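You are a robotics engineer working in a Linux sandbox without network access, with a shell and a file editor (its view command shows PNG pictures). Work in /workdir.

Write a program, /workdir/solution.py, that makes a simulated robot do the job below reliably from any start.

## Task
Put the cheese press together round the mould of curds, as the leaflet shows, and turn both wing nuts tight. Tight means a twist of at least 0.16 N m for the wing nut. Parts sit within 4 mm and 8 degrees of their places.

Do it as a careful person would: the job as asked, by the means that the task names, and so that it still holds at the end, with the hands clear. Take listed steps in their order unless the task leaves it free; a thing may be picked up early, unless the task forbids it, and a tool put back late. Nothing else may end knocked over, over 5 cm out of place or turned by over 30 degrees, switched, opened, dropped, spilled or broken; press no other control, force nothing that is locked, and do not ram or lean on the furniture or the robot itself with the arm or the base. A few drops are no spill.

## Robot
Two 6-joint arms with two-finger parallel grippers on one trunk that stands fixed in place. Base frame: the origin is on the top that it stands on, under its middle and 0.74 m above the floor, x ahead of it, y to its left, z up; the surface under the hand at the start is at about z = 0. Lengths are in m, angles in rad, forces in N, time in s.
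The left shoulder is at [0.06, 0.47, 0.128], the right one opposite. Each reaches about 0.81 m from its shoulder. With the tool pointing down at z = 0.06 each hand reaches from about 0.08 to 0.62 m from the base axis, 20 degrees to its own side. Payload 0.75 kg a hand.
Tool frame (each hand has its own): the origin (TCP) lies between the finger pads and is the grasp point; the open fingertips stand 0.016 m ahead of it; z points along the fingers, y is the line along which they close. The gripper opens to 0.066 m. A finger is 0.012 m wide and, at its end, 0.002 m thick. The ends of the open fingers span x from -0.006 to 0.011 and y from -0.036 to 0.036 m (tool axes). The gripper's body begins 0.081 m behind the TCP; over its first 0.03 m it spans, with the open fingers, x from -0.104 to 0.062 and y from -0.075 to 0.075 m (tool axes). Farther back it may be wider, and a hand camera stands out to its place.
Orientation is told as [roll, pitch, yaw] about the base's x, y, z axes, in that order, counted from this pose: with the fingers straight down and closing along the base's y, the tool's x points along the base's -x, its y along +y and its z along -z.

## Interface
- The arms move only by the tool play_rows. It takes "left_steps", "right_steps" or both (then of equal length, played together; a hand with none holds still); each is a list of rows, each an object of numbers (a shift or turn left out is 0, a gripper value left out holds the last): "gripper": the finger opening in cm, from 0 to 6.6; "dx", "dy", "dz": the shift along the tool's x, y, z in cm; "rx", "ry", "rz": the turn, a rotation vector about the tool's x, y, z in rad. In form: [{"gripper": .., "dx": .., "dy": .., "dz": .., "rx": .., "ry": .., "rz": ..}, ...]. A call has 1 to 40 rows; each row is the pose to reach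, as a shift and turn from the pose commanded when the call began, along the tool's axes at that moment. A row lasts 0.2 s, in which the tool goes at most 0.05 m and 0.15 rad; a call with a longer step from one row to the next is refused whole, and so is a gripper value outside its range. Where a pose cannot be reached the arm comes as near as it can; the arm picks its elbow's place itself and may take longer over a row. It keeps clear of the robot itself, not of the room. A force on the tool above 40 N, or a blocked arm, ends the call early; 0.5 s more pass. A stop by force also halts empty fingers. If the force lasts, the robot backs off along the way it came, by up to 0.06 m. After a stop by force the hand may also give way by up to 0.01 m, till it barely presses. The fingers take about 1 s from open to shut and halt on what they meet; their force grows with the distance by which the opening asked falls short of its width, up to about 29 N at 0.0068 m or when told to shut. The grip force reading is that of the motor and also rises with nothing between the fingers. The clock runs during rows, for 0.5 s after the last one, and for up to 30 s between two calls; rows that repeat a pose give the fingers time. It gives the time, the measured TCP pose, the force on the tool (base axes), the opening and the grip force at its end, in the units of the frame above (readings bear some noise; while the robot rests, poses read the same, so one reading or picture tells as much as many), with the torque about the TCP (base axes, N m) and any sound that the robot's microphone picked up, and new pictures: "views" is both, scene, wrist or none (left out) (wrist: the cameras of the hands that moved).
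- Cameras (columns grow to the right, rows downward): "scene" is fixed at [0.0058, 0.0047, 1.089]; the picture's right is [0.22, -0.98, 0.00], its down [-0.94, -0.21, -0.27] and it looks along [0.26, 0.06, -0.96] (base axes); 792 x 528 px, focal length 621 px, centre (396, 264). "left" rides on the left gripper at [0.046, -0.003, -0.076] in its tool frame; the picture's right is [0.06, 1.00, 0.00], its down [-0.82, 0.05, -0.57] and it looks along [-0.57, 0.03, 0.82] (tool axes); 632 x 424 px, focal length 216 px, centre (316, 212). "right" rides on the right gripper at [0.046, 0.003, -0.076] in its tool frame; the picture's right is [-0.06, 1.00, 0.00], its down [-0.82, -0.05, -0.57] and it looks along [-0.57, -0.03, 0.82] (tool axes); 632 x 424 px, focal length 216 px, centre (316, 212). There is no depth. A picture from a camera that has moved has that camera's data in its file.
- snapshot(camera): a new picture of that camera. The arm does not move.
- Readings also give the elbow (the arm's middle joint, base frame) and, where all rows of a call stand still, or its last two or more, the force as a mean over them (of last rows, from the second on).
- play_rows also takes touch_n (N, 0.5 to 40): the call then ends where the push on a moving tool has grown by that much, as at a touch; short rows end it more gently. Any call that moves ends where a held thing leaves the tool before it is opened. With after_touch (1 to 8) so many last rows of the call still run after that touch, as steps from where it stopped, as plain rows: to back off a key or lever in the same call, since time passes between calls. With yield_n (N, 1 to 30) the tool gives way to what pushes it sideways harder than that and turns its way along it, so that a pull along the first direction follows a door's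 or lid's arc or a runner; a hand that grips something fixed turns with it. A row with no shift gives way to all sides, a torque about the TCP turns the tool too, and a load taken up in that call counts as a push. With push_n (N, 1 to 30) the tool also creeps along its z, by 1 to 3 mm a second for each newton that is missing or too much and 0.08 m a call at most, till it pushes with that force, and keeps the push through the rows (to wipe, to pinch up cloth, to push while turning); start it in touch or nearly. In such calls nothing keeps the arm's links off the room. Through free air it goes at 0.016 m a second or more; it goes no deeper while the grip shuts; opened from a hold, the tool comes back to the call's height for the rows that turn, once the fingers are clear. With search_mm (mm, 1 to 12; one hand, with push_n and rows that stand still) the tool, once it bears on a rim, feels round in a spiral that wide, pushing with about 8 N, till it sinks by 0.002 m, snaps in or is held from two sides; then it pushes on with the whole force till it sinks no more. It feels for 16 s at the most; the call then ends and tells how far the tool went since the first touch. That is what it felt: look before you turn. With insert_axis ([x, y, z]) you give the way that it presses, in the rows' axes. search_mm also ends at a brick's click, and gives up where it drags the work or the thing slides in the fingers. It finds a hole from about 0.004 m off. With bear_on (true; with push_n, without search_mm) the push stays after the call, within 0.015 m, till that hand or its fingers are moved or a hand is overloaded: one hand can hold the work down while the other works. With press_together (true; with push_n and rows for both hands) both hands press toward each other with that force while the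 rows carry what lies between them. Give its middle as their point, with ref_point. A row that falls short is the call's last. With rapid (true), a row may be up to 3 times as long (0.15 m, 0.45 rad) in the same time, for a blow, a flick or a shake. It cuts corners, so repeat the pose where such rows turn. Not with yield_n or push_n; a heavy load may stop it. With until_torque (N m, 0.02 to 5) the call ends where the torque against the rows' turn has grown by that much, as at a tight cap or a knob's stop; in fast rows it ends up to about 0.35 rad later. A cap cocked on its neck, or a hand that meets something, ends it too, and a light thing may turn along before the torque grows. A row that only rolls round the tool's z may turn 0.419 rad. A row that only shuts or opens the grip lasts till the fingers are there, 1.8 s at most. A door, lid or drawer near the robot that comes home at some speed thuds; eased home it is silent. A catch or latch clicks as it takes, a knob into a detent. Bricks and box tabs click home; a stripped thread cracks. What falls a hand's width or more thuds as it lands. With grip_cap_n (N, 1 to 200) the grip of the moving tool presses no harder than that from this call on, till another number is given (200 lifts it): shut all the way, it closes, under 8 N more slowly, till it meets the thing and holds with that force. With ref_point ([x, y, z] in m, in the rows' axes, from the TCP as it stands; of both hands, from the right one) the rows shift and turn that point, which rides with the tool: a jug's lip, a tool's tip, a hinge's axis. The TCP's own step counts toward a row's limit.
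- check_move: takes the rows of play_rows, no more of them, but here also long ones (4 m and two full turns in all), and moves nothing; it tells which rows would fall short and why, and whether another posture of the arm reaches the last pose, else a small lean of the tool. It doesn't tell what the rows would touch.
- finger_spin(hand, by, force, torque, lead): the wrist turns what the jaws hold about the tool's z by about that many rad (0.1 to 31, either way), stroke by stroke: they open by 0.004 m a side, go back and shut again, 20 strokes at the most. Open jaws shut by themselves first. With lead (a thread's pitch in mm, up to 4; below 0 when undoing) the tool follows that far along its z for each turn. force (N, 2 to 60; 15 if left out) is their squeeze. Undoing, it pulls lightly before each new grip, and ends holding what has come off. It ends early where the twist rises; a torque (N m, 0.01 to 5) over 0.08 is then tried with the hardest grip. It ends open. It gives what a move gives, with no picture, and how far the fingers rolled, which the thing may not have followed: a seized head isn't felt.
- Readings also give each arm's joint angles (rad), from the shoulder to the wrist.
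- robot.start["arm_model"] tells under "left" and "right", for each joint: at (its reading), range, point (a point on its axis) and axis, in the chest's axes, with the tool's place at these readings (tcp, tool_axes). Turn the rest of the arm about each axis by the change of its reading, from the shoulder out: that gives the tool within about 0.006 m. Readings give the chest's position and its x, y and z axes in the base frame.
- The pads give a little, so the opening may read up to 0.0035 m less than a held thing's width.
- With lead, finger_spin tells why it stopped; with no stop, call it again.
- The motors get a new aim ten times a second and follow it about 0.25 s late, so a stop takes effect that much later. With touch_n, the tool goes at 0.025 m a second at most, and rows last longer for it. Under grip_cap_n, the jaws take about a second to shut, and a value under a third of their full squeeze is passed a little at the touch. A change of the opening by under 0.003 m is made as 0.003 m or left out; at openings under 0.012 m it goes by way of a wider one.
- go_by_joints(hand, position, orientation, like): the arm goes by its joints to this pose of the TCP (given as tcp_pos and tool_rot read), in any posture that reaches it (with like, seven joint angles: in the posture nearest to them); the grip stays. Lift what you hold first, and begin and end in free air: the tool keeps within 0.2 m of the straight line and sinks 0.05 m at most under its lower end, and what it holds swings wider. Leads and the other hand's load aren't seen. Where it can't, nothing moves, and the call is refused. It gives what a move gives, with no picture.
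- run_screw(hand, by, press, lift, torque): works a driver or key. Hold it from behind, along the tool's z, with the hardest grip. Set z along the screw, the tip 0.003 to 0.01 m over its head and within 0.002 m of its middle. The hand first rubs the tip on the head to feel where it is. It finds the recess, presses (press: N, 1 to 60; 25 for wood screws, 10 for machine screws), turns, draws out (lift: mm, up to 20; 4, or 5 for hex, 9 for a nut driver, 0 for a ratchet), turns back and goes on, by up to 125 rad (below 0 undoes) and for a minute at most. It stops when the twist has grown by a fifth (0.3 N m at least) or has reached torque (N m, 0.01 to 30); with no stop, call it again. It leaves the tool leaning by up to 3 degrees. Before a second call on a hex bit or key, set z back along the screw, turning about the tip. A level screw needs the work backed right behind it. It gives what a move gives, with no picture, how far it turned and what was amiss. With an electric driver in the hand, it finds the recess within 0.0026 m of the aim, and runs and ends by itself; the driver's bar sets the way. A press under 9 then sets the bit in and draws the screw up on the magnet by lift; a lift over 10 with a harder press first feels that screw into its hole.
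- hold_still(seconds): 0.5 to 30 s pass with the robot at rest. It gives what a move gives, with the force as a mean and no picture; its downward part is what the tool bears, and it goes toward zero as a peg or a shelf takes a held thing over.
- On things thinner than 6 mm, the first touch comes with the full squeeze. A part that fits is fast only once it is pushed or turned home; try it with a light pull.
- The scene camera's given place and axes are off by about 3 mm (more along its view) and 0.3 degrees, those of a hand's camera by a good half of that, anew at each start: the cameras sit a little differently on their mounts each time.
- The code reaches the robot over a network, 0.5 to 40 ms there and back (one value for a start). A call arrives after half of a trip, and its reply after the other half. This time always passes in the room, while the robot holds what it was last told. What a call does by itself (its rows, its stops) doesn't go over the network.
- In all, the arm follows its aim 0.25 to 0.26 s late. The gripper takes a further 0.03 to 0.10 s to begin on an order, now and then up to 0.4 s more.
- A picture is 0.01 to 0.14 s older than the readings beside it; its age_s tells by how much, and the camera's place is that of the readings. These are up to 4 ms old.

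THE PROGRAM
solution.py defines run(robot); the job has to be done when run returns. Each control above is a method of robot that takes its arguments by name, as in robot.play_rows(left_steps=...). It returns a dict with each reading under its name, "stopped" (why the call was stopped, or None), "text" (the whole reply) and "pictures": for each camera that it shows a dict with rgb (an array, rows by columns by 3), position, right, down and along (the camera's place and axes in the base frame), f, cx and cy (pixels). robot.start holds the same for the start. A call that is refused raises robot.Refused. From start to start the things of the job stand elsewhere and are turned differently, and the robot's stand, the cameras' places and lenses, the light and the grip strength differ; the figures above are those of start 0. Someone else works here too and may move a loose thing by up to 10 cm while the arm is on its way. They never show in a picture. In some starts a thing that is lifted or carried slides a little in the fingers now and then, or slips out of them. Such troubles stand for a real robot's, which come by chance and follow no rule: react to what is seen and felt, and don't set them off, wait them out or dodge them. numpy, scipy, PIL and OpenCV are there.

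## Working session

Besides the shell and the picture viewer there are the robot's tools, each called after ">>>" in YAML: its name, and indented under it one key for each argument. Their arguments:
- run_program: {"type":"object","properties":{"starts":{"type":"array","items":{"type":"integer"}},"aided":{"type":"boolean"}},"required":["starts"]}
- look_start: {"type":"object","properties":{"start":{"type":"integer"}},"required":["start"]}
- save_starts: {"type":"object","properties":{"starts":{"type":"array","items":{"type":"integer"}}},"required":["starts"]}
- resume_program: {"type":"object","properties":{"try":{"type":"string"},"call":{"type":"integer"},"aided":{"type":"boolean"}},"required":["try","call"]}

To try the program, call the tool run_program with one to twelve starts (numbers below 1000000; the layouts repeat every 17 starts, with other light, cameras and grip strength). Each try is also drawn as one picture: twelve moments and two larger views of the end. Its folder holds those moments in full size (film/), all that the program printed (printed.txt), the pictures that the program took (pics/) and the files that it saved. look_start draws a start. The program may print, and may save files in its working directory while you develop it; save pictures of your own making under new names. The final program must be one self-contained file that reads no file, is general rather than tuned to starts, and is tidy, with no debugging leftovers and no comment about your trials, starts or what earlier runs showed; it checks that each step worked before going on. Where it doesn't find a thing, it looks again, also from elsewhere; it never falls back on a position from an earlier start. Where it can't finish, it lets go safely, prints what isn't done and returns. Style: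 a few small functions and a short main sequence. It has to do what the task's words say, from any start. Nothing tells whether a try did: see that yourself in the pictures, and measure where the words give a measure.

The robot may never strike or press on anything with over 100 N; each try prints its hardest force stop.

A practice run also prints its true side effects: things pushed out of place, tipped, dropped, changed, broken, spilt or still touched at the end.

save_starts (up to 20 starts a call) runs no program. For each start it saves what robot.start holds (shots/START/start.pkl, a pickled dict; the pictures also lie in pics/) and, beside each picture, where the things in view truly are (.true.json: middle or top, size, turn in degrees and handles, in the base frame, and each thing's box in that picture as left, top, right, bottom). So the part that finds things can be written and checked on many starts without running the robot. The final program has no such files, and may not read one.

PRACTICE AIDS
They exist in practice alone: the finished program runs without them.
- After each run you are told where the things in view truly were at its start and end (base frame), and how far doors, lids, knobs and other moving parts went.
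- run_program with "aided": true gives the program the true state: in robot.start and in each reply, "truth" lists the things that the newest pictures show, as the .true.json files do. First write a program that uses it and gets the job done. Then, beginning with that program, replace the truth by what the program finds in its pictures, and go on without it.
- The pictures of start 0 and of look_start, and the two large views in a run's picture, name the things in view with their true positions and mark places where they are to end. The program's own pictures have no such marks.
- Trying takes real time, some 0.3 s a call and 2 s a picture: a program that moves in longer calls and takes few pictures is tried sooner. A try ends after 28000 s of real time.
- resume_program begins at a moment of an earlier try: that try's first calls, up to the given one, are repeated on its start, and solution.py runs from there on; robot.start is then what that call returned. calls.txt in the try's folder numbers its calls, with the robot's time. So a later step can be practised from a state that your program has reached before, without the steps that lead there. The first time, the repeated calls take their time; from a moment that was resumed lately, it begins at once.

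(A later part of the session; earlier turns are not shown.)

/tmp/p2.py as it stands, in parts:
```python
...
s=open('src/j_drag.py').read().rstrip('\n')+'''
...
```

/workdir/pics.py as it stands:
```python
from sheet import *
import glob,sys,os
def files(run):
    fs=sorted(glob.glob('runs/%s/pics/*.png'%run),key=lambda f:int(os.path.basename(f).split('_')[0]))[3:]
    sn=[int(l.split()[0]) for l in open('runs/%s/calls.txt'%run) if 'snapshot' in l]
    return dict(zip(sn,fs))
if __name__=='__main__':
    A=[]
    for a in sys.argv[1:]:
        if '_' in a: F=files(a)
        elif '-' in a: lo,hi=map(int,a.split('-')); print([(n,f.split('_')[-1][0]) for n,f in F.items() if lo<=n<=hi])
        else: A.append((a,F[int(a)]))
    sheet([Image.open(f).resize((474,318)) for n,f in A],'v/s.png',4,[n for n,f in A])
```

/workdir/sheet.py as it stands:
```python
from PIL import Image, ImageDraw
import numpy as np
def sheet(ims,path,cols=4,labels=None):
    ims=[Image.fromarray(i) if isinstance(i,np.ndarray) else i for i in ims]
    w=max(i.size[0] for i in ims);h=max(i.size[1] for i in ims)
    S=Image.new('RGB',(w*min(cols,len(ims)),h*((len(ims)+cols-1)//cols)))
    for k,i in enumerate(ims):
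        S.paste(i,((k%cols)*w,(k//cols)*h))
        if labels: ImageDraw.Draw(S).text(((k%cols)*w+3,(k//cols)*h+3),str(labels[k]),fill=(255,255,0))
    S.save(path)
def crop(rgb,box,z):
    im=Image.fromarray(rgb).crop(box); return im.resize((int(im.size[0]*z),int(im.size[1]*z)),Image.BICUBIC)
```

View /workdir/v/s.png

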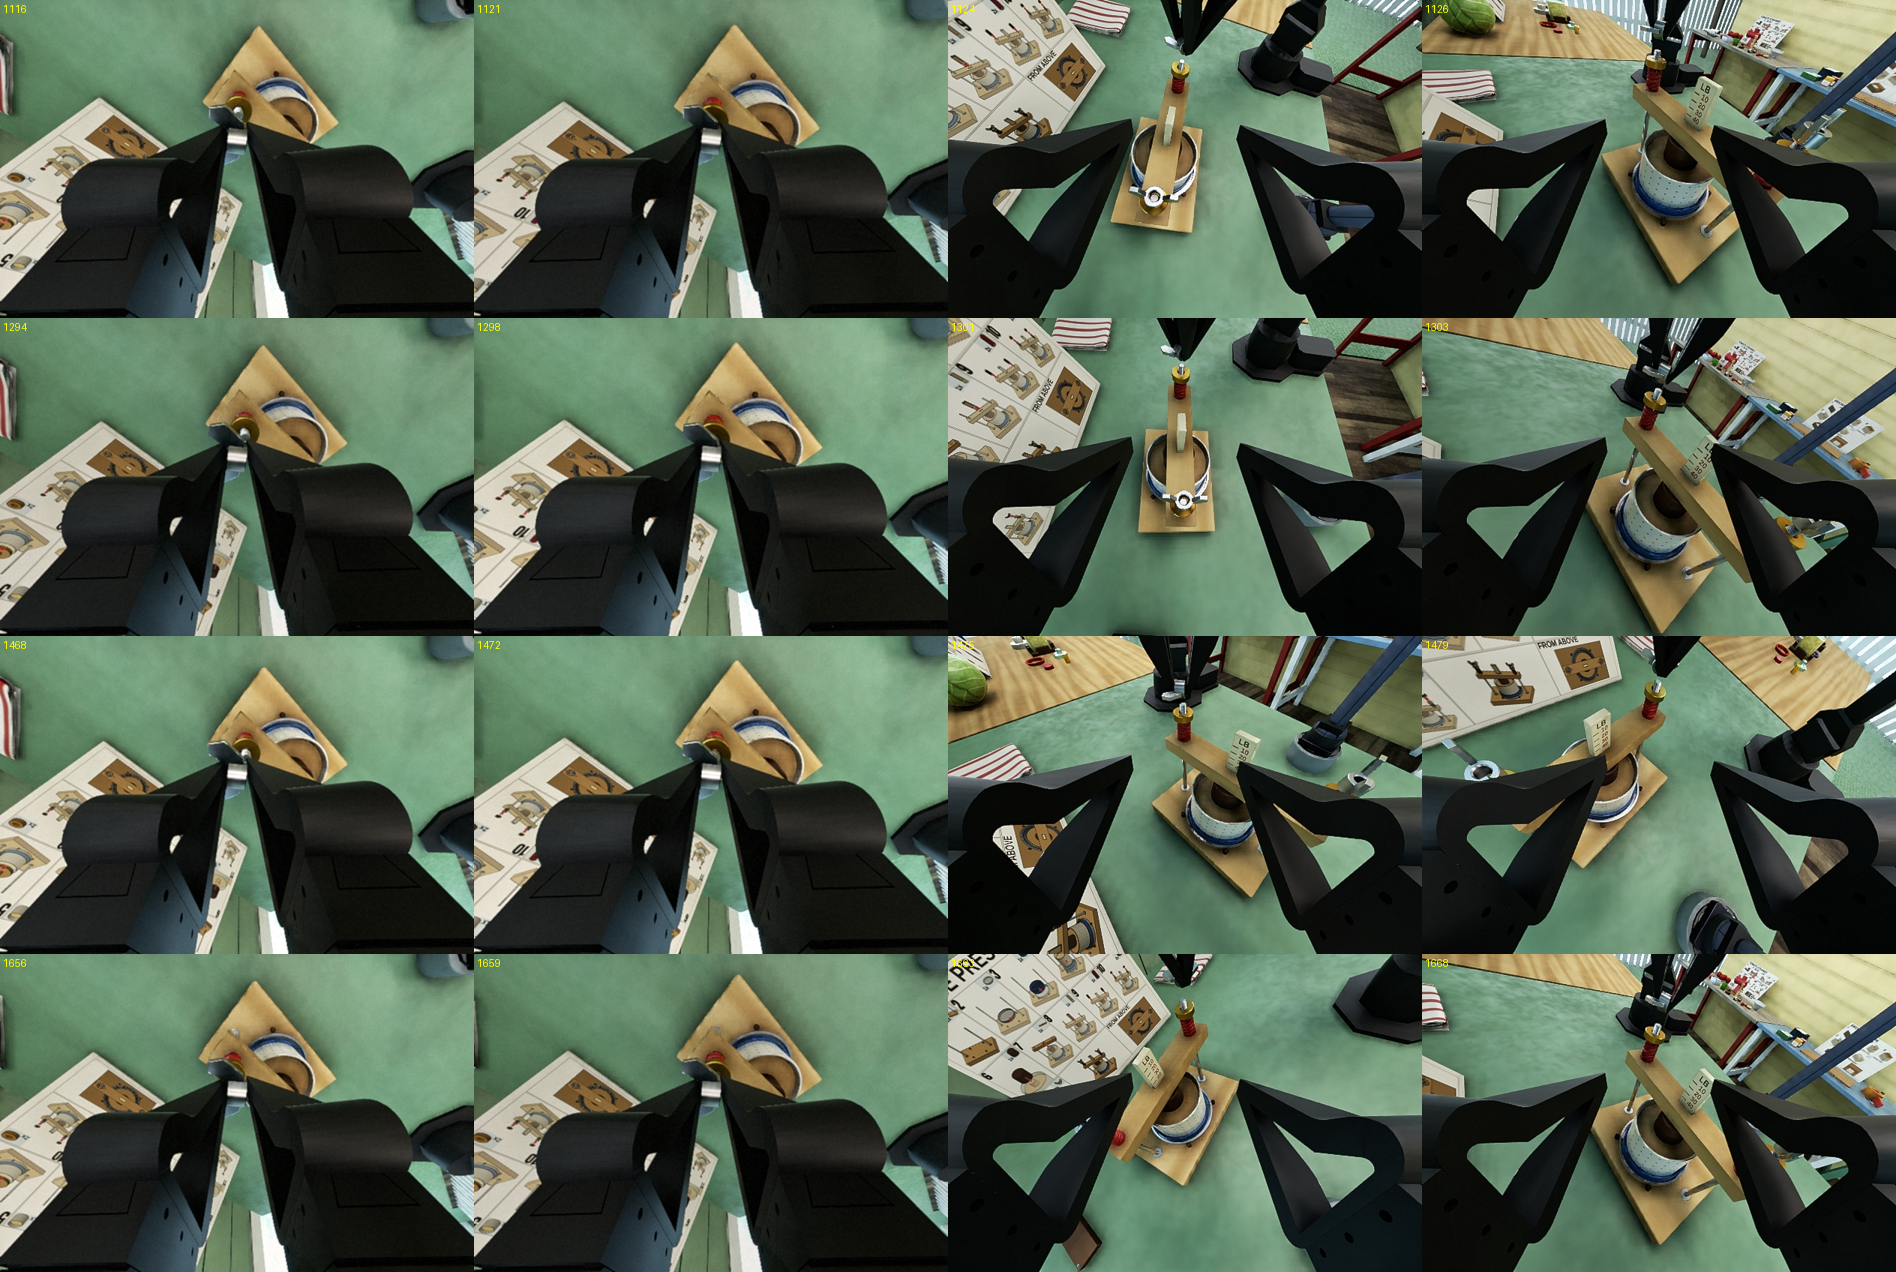

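```bash
cd /workdir && python - <<'E'
from pics import *
F=files('053_start70')
print([(n,f.split('_')[-1][0]) for n,f in F.items() if 1800<=n<=1990])
def crop(n,x,y,r): return Image.open(F[n]).crop((x-r,y-r,x+r,y+r)).resize((420,420),Image.LANCZOS)
A=[(977,316,170,60),(979,316,170,60),(1116,316,170,60),(1294,316,170,60),(1124,310,70,40),(1301,310,60,40),(1475,312,85,40),(1656,316,170,60)]
sheet([crop(*a) for a in A]+[Image.open(F[n]).resize((630,420)).crop((105,0,525,420)) for n in (1817,1820,1824,1826)],'v/s.png',4,[str(a[0]) for a in A]+['1817','1820','1824','1826'])
E
sed -n 1740,1816p runs/053_start70/calls.txt | tr '\n' ';'
```

```text
[(1817, 's'), (1818, 's'), (1820, 'r'), (1824, 'r'), (1826, 'r'), (1857, 's'), (1859, 'r'), (1863, 'r'), (1865, 'r'), (1877, 'r'), (1880, 'r'), (1883, 'l'), (1885, 'l'), (1916, 's'), (1919, 'r'), (1922, 'l'), (1927, 's'), (1928, 's'), (1930, 'l'), (1940, 'l'), (1958, 'l'), (1978, 'l')]
1740 3122.1 s play_rows;1741 3122.8 s play_rows;1742 3123.5 s play_rows;1743 3124.2 s play_rows;1744 3124.9 s play_rows;1745 3125.7 s play_rows;1746 3127.7 s play_rows;1747 3128.4 s play_rows;1748 3129.1 s play_rows;1749 3129.8 s play_rows;1750 3131.8 s play_rows;1751 3132.6 s play_rows;1752 3133.3 s play_rows;1753 3134.0 s play_rows;1754 3134.7 s play_rows;1755 3135.4 s play_rows;1756 3136.1 s play_rows;1757 3136.8 s play_rows;1758 3137.6 s play_rows;1759 3138.3 s play_rows;1760 3140.2 s play_rows;1761 3140.9 s play_rows;1762 3141.6 s play_rows;1763 3142.3 s play_rows;1764 3144.2 s play_rows;1765 3145.0 s play_rows;1766 3145.8 s play_rows;1767 3146.5 s play_rows;1768 3147.2 s play_rows;1769 3147.9 s play_rows;1770 3148.6 s play_rows;1771 3149.3 s play_rows;1772 3150.1 s play_rows;1773 3150.8 s play_rows;1774 3152.7 s play_rows;1775 3153.4 s play_rows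;1776 3154.1 s play_rows;1777 3154.8 s play_rows;1778 3156.8 s play_rows;1779 3157.7 s play_rows;1780 3159.2 s hold_still;1781 3159.9 s play_rows;1782 3160.6 s play_rows;1783 3161.3 s play_rows;1784 3162.5 s play_rows;1785 3163.2 s go_by_joints;1786 3164.8 s hold_still;1787 3165.5 s play_rows;1788 3166.2 s play_rows;1789 3166.9 s play_rows;1790 3168.1 s play_rows;1791 3168.8 s go_by_joints;1792 3170.4 s hold_still;1793 3171.2 s play_rows;1794 3171.9 s play_rows;1795 3172.6 s play_rows;1796 3173.7 s play_rows;1797 3174.4 s go_by_joints;1798 3176.1 s hold_still;1799 3176.8 s play_rows;1800 3177.5 s play_rows;1801 3178.2 s play_rows;1802 3179.3 s play_rows;1803 3180.1 s go_by_joints;1804 3181.7 s hold_still;1805 3182.4 s play_rows;1806 3183.1 s play_rows;1807 3183.8 s play_rows;1808 3184.6 s go_by_joints;1809 3186.2 s hold_still;1810 3186.9 s play_rows;1811 3187.6 s play_rows;1812 3188.3 s play_rows;1813 3189.2 s play_rows;1814 3190.2 s play_rows;1815 3190.9 s go_by_joints;1816 3194.8 s play_rows;
```

View /workdir/v/s.png

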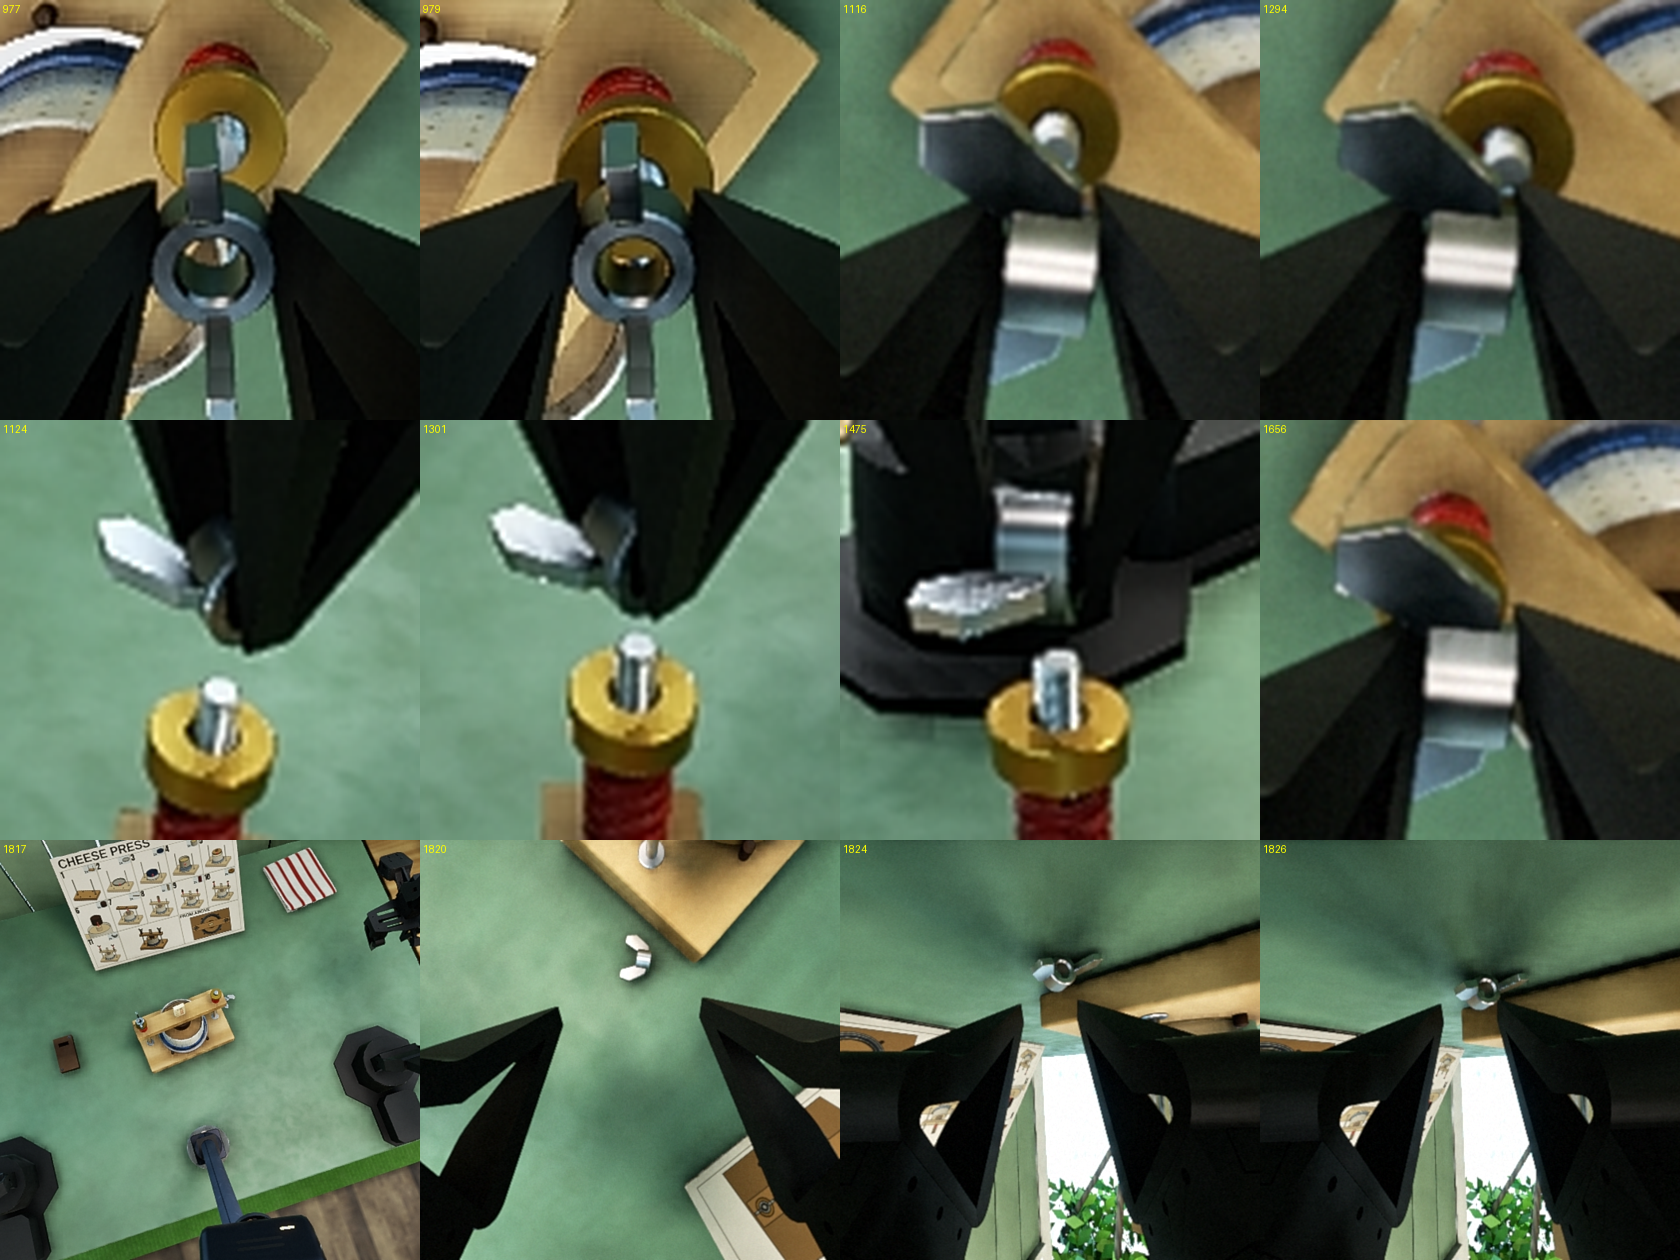

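```bash
cd /workdir && python pics.py 053_start70 1019 1023 1025 1055 1057 1059 1061 1064 1066 1070 1073 1075 1078 1081 1083 1086 1088 1091 1093 1097 1099; cat src/g_survey.py
```

```text
# ---------------------------------------------------------------- finding the parts

def on_side(height, length):
    """The pose of a part that lies with its axis at that height and its middle over the origin (mm)."""
    return pose([0, length / 2 * MM, height * MM], turn(X * np.pi / 2))


def end_over_end(length):
    return pose(Z * length * MM, turn(X * np.pi))


STANDING, LYING = np.eye(4), on_side(7.8, 22)
TIPPED = pose(R=turn(X * 29 * DEG)) @ LYING
FLAT, ON_EDGE = on_side(4.1, 68), on_side(12, 68) @ upright(0, np.pi / 2)
# How each part is known on the table: its main colour, the height at which that shows (mm), how it may rest
# and what it stands in.  A second guise is looked for only once the part has been handled.
Guise = namedtuple("Guise", "colour height rests stand", defaults=([STANDING], []))
GUISES = {
    "base": [Guise("wood", 30)], "bar": [Guise("wood", 20)], "mould": [Guise("white", 60)],
    "dish": [Guise("blue", 15)], "tray": [Guise("tin", 5)], "follower": [Guise("wood", 12)],
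    "gauge": [Guise("dark wood", 12, [pose([0, 0.026, 0.002])], HOLDER), Guise("cream", 12, [FLAT, ON_EDGE])],
    "block": [Guise("dark wood", 30), Guise("dark wood", 30, [on_side(24, 34)])],
    "spring": [Guise("red", 22, [STANDING, on_side(9.5, 30)])], "collar": [Guise("brass", 8)],
    "nut": [Guise("steel", 10, [LYING, STANDING])],
}
PAIRS = ("spring", "collar", "nut")
STEEP, SLANTED = (1.15, 1.55), (0.7, 1.05)
CELL = 0.003
TABLE = np.moveaxis(np.mgrid[-0.12:0.66:CELL, -0.6:0.6:CELL, 0:1][..., 0], 0, -1)
ON_TABLE = np.array([5 * MM, 5 * MM, 1 * MM, 0.25 * DEG, 0.25 * DEG, 7 * DEG])


def from_above(view, colour, height):
    """How well each spot of a grid over the table, at that height, matches a colour."""
    pixels, depth = view.project(TABLE + height * Z)
    return sample(view.likeness(colour), pixels) * view.shows(pixels) * (depth > 0.05) * (depth < 0.0025 * view.f)


def guesses(view, kind, guise, count=8):
    """For the spots where a part's plan stands out most from the table, its poses there, the best first."""
    like, table = (from_above(view, name, guise.height * MM).astype(np.float32) for name in (guise.colour, "table"))
    poses, scores = [], []
    for rest in guise.rests:
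        for yaw in range(0, 1 if kind in ROUND and lean(rest) == 0 else 360, 12):
            poses.append(upright([0, 0, 0], yaw * DEG) @ rest)
            plan = np.zeros((101, 101), np.float32)
            for solid in SHAPES[kind] + guise.stand:
                if solid.colour == guise.colour:
                    cv2.fillConvexPoly(plan, cv2.convexHull(np.int32(apply(poses[-1], solid.corners)[:, 1::-1] / CELL + 50.5)), 1)
            rim = cv2.dilate(plan, np.ones((11, 11))) - cv2.dilate(plan, np.ones((3, 3)))
            contrast = cv2.filter2D(like, -1, plan / plan.sum() - rim / rim.sum())
            scores.append(contrast * (0.1 + cv2.filter2D(table, -1, rim / rim.sum())))
    scores = np.dstack(scores)
    best = scores.max(2)
    peaks = np.argwhere((best == cv2.dilate(best, np.ones((13, 13)))) & (best > 0.03))
    return [[moved(poses[n], TABLE[i, j]) for n in np.argsort(-scores[i, j])]
            for i, j in sorted(peaks, key=lambda ij: -best[tuple(ij)])[:count]]


def silhouette(view, shape, T):
    """A mask of the pixels that a shape covers, leaving out what stands high on it."""
    mask = np.zeros(view.size[::-1], np.uint8)
    for solid in shape:
        pixels, depth = view.project(apply(T, solid.corners))
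        if depth.min() > 0.02 and solid.corners[:, 2].min() < 0.03:
            cv2.fillConvexPoly(mask, cv2.convexHull(np.rint(pixels * 8).astype(np.int32)), 1, shift=3)
    return mask


def standing_out(view, shape, T, colour, others=()):
    """From 0 to 1, how well a shape shows in its colours, or else that one, unhidden and with table round it."""
    mask, depth = silhouette(view, shape, T), view.project(T[:3, 3])[1]
    width = int(np.clip(0.006 * view.f / depth, 2, 12))
    near, far = (cv2.dilate(mask, cv2.getStructuringElement(cv2.MORPH_ELLIPSE, (k * width + 1,) * 2)) for k in (2, 4))
    inside, around = (np.argwhere(area)[::1 + area.sum() // 700] for area in (mask > 0, far > near))
    if min(len(inside), len(around)) < 12:
        return 0.0
    shown = (view.cast(inside[:, ::-1], view.hiders(others))[0] > depth - 0.02).mean()
    free = np.isinf(view.cast(around[:, ::-1], others)[0]) * (1 - view.likeness("black")[tuple(around.T)])
    table = (view.likeness("table")[tuple(around.T)] * free).sum() / max(free.sum(), 0.6 * len(around))
    own = view.cast(inside[:, ::-1], [(shape, T)])[1]
    like = [view.likeness(colour if name in (None, "table") else name)[row, column] for name, (row, column) in zip(own, inside)]
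    return shown * (np.mean(like) * table) ** 0.5


def is_gone(view, part):
    """Whether a view shows mostly bare table where a part was, and right beside that."""
    masks = [silhouette(view, part.shape, moved(part.T, shift)) > 0 for shift in [0 * Z, *ring(6, 0)[::4] * MM]]
    return all(mask.any() and view.likeness("table")[mask].mean() > 0.55 for mask in masks)


def slid(T, seen):
    """Pose T slid and turned on the table to where it was seen."""
    step = change(T, seen)
    return moved(T, step[:3] * [1, 1, 0], Z * step[5])


def sightings(room, view, kind, guise):
    """Where a view shows a part in this guise on a free spot of the table, as (score, pose)."""
    shape, lies = SHAPES[kind] + guise.stand, lean(guise.rests[0]) > 0
    others = room.things() + [(CAMERA_POST[:1], np.eye(4))]
    taken = Obstacles([thing for thing in room.fixed + others if (thing[0], kind) != (HOLDER, "gauge")], table=False)
    for poses in guesses(view, kind, guise):
        if lies:
            poses.sort(key=lambda T: -standing_out(view, shape, T, guise.colour))
        for T in poses[:10 if lies else 3] if taken.distance(poses[0][None, :3, 3]) > 0 else []:
            reach = 0.012 * view.f / view.project(T[:3, 3])[1]
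            fit = locate(view, shape, T, ON_TABLE, reach, others, slide=True)
            yield fit.support * fit.weakest * standing_out(view, shape, fit.T, guise.colour, others), slid(T, fit.T)


def missing(room, kind):
    return 1 + (kind in PAIRS) - sum(part.kind == kind for part in room.parts)


def notice(room, view, kind, least=0.1, ruled_out=()):
    """Adds the missing parts of a kind that a view shows, and returns them; a hand's view has to pin them down."""
    guises = GUISES[kind][:1 + (kind == room.handled)] if missing(room, kind) else []
    found, new = [sighting for guise in guises for sighting in sightings(room, view, kind, guise)], []
    for score, T in sorted(found, key=lambda sighting: -sighting[0]):
        apart = all(norm(T[:2, 3] - P[:2, 3]) > 0.035 for P in [*ruled_out, *(part.T for part in room.loose(kind))])
        part = score > least and apart and missing(room, kind) and Part(kind, T)
        if part and (view is room.scene or pin_down(room, view, part)):
            new.append(part)
            room.parts.append(part)
            note_seen(room, view, part, score)
            if kind == "gauge" != room.handled:
                room.fixed = [thing for thing in room.fixed if thing[0] is not HOLDER] + [(HOLDER, T)]
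    return new


def find_leaflet(view):
    """The middle of the leaflet's foot: where a leaning sheet fits best that is white inside and not round about."""
    def whiteness(points):
        pixels = view.project(places[:, None] + np.array(points) * MM)[0]
        return (sample(view.likeness("white"), pixels) * view.shows(pixels)).mean(1)

    places, across = TABLE[::2, ::2].reshape(-1, 3), range(-200, 201, 20)
    inside = whiteness([(z / 2, y, z) for z in (8, 20, 60, 120) for y in across])
    outside = whiteness([(-10, y, 0) for y in across] + [(z / 2, y, z) for z in range(10, 130, 12) for y in (-225, 225)])
    return upright(places[(inside - outside).argmax()])


def overview(room):
    """The scene camera's view with both arms out of the way."""
    room.park(*room.arms)
    picture = room.robot.snapshot(camera="scene")["pictures"]["scene"]
    hands = [thing for arm in room.arms for thing in arm.shapes()]
    room.scene = View(picture, room.scene_error @ camera_pose(picture), hands)
    return room.scene


def viewpoints(room, arm, point, rises, distances):
    """Clear hand poses from which the camera shows a point, from within these elevations and distances."""
    obstacles = room.obstacles(arm)
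    for _ in range(4000):
        side, dip, roll, rise, distance = room.random.uniform(*np.c_[[-np.pi, np.pi], [0.2, 0.62], [-0.4, 0.4], rises, distances])
        R = turn(Z * side) @ turn(Y * (np.pi / 2 + rise)) @ turn(Z * (roll - np.pi / 2))
        T = pose(point - distance * R[:, 2], R @ turn(-X * dip)) @ inv(arm.mount)
        if arm.strain(T) < 2.2 and obstacles.distance(arm.body(T, OPEN)) >= 0.03:
            yield T


def close_looks(room, point, distance, elevations=(STEEP, SLANTED), along=Z):
    """Views of a point on the table, roughly along a line, one from each range of elevations that an arm gets to."""
    for rises in elevations:
        for arm in sorted(room.arms, key=lambda arm: norm(arm.shoulder - point)):
            room.park(arm.other)
            poses = (T for T in viewpoints(room, arm, point, rises, (distance, distance + 0.06))
                     if abs(unit((T @ arm.mount)[:3, 3] - point) @ along) > 0.55)
            if room.travel_to_any(arm, sorted(itertools.islice(poses, 8), key=arm.strain)):
                yield arm.look()
                break


def near_poses(part):
    """The poses that are easily taken for a loose part's, each with a roll about its axis.

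    A lying nut may have tipped onto both of its wings, or rolled onto one.
    """
    poses = [(part.T, 0)]
    if part.kind == "nut" and lean(part.T) > 45 * DEG:
        spot = part.T @ inv(LYING if lean(part.T) < 105 * DEG else TIPPED)
        poses = [(spot @ LYING, roll * DEG) for roll in (0, -15, 15)] + [(spot @ TIPPED, 0)]
    yaws = (0, -15, 15, -30, 30) if part.kind == "nut" else (0,)
    return [(moved(T, spin=Z * yaw * DEG), roll) for T, roll in poses for yaw in yaws]


def pin_down(room, view, part):
    """Corrects the place of a part on the table by a near view; tells whether it showed well.

    From low down, a nut shows only that it is there, not just how it lies.
    """
    others = room.things(part) + [thing for thing in room.fixed if thing[0] is HOLDER]
    fits = [(locate(view, part.shape, T @ upright(0, roll), ON_TABLE, reach, others), T, roll)
            for T, roll in near_poses(part) for reach in (20, 0)]
    fit, T, roll = max(fits, key=lambda found: found[0].support - 0.24 * abs(lean(found[1]) - lean(part.T)))
    note("pick", None, view, part, fit)
    shows = fit.support > 0.52 and (fit.weakest > 0.3 or part.kind == "gauge")
    if shows and (part.kind != "nut" or unit((view.T - part.T)[:3, 3])[2] > 0.55):
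        part.T = slid(T, part.adopted(fit.T @ upright(0, -roll)))
    return shows


def inspect(room, part):
    """Finds a loose part anew from near by; returns what is found of its kind there."""
    others = [other for other in room.parts if other is not part]
    for view in close_looks(room, part.T[:3, 3], 0.15 + 0.5 * part.size):
        room.parts = others.copy()
        if found := notice(room, view, part.kind, 0.3 if part.kind in PAIRS else 0.2):
            return found
        room.parts.append(part)
    room.parts = others
    return []


def is_reversed(view, part):
    """Whether a view shows the block's socket or the gauge's blank end where the top should be."""
    def light(points):
        return sample(view.light, view.project(apply(part.T, points * MM))[0][None])

    eye = apply(inv(part.T), view.T[:3, 3])
    if part.kind == "block":
        middle, rim = (np.median(light(ring(radius, 34 * (eye[2] > 0)))) for radius in (8, 18))
        return (middle < 0.55 * rim) == (eye[2] > 0)
    patch = np.array(list(itertools.product(range(-8, 9), [4.1 * np.sign(eye[1])], range(-6, 7))))
    return np.std(light(patch + 11 * Z)) > np.std(light(patch + 57 * Z))


def tell_ends(room, part):
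    """Finds which end is the top of a part that may have turned over, by the block's end or the gauge's face."""
    middle, facing = apply(part.T, part.skin.mean(0)), part.T[:3, 2 if part.kind == "block" else 1]
    for view in close_looks(room, middle, 0.16, [(0.5, 1.0)] * 4, facing):
        if pin_down(room, view, part):
            if is_reversed(view, part):
                part.T = part.T @ end_over_end(np.ptp(part.skin[:, 2]) / MM)
            say("   ends", part.T[:3, 2])
            return
    raise Setback("it does not show which way up the %s lies" % part.kind)


def find(room, kind):
    """The loose parts of a kind, each checked from near by; while one is missing, the whole table is searched."""
    ruled_out, places = [], list(itertools.product((0.02, 0.22, 0.42), (-0.4, -0.14, 0.14, 0.4)))
    for place in [None, None, *places, None]:
        for _ in range(3):
            for part in [part for part in room.loose(kind) if not part.checked]:
                found = inspect(room, part)
                ruled_out += [] if found else [part.T]
                for new in found:
                    new.checked = norm(new.T[:3, 3] - part.T[:3, 3]) < 0.04
        if not missing(room, kind):
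            break
        if place is None:
            notice(room, overview(room), kind, 0.05, ruled_out)
        elif view := next(close_looks(room, np.array([*place, 0]), 0.27), None):
            notice(room, view, kind, 0.2)
    for part in room.loose(kind):
        if kind == room.handled == "block" or (kind == "gauge" and lean(part.T) > 45 * DEG):
            tell_ends(room, part)
    return room.loose(kind)


def find_press(room, view, T):
    """The pose of the base, with all that is fitted on it, in a view; it may have been moved from pose T."""
    press = joined(room.fitted(), np.eye(4))
    for reach, yaws in ((0, [0]), (90, range(-84, 91, 12))):
        fits = [locate(view, press, moved(T, spin=Z * yaw * DEG), ON_TABLE, reach, slide=True) for yaw in yaws]
        best = max(fits, key=lambda fit: fit.support * fit.weakest)
        say("   press in scene", mm(change(T, best.T)), "%.2f/%.2f" % (best.support, best.weakest), level=2)
        if best.weakest > 0.4:
            return levelled(best.T, 0)
    raise Setback("the base cannot be found")


def has_moved(A, B, slack=1):
    return norm(change(A, B)[[0, 1, 5]] / [4 * MM, 4 * MM, 2 * DEG]) > slack


def look_round(room):
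    """Checks from above that all things are where they were, and finds those that are not."""
    view = overview(room)
    if room.base and has_moved(room.base.T, T := find_press(room, view, room.base.T)):
        room.move_base(T)
    for kind in GUISES:
        for part in room.loose(kind):
            part.checked = False
            if is_gone(view, part):
                room.parts.remove(part)
        notice(room, view, kind)


def survey(room):
    """Finds the leaflet and the base, and calibrates the arms and the scene camera on the base."""
    room.parts, room.base = [], None
    room.fixed = [thing for thing in room.fixed if thing[0] is not LEAFLET] + [(LEAFLET, find_leaflet(overview(room)))]
    look_round(room)
    if not (room.loose("base") or find(room, "base")):
        raise Setback("the base cannot be found")
    room.base, = room.loose("base")
    room.base.seat = np.eye(4)
    room.base.T = before = find_press(room, overview(room), room.base.T)
    calibrate(room)
    if has_moved(before, find_press(room, overview(room), before)):
        raise Setback("the base was moved while the arms were being calibrated")
    room.scene_error = room.base.T @ inv(before) @ room.scene_error
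    room.parts, room.home = [room.base], room.base.T


def take_stock(room):
    """Finds all loose parts, so that none of them is run into."""
    look_round(room)
    for kind in GUISES:
        find(room, kind)
```

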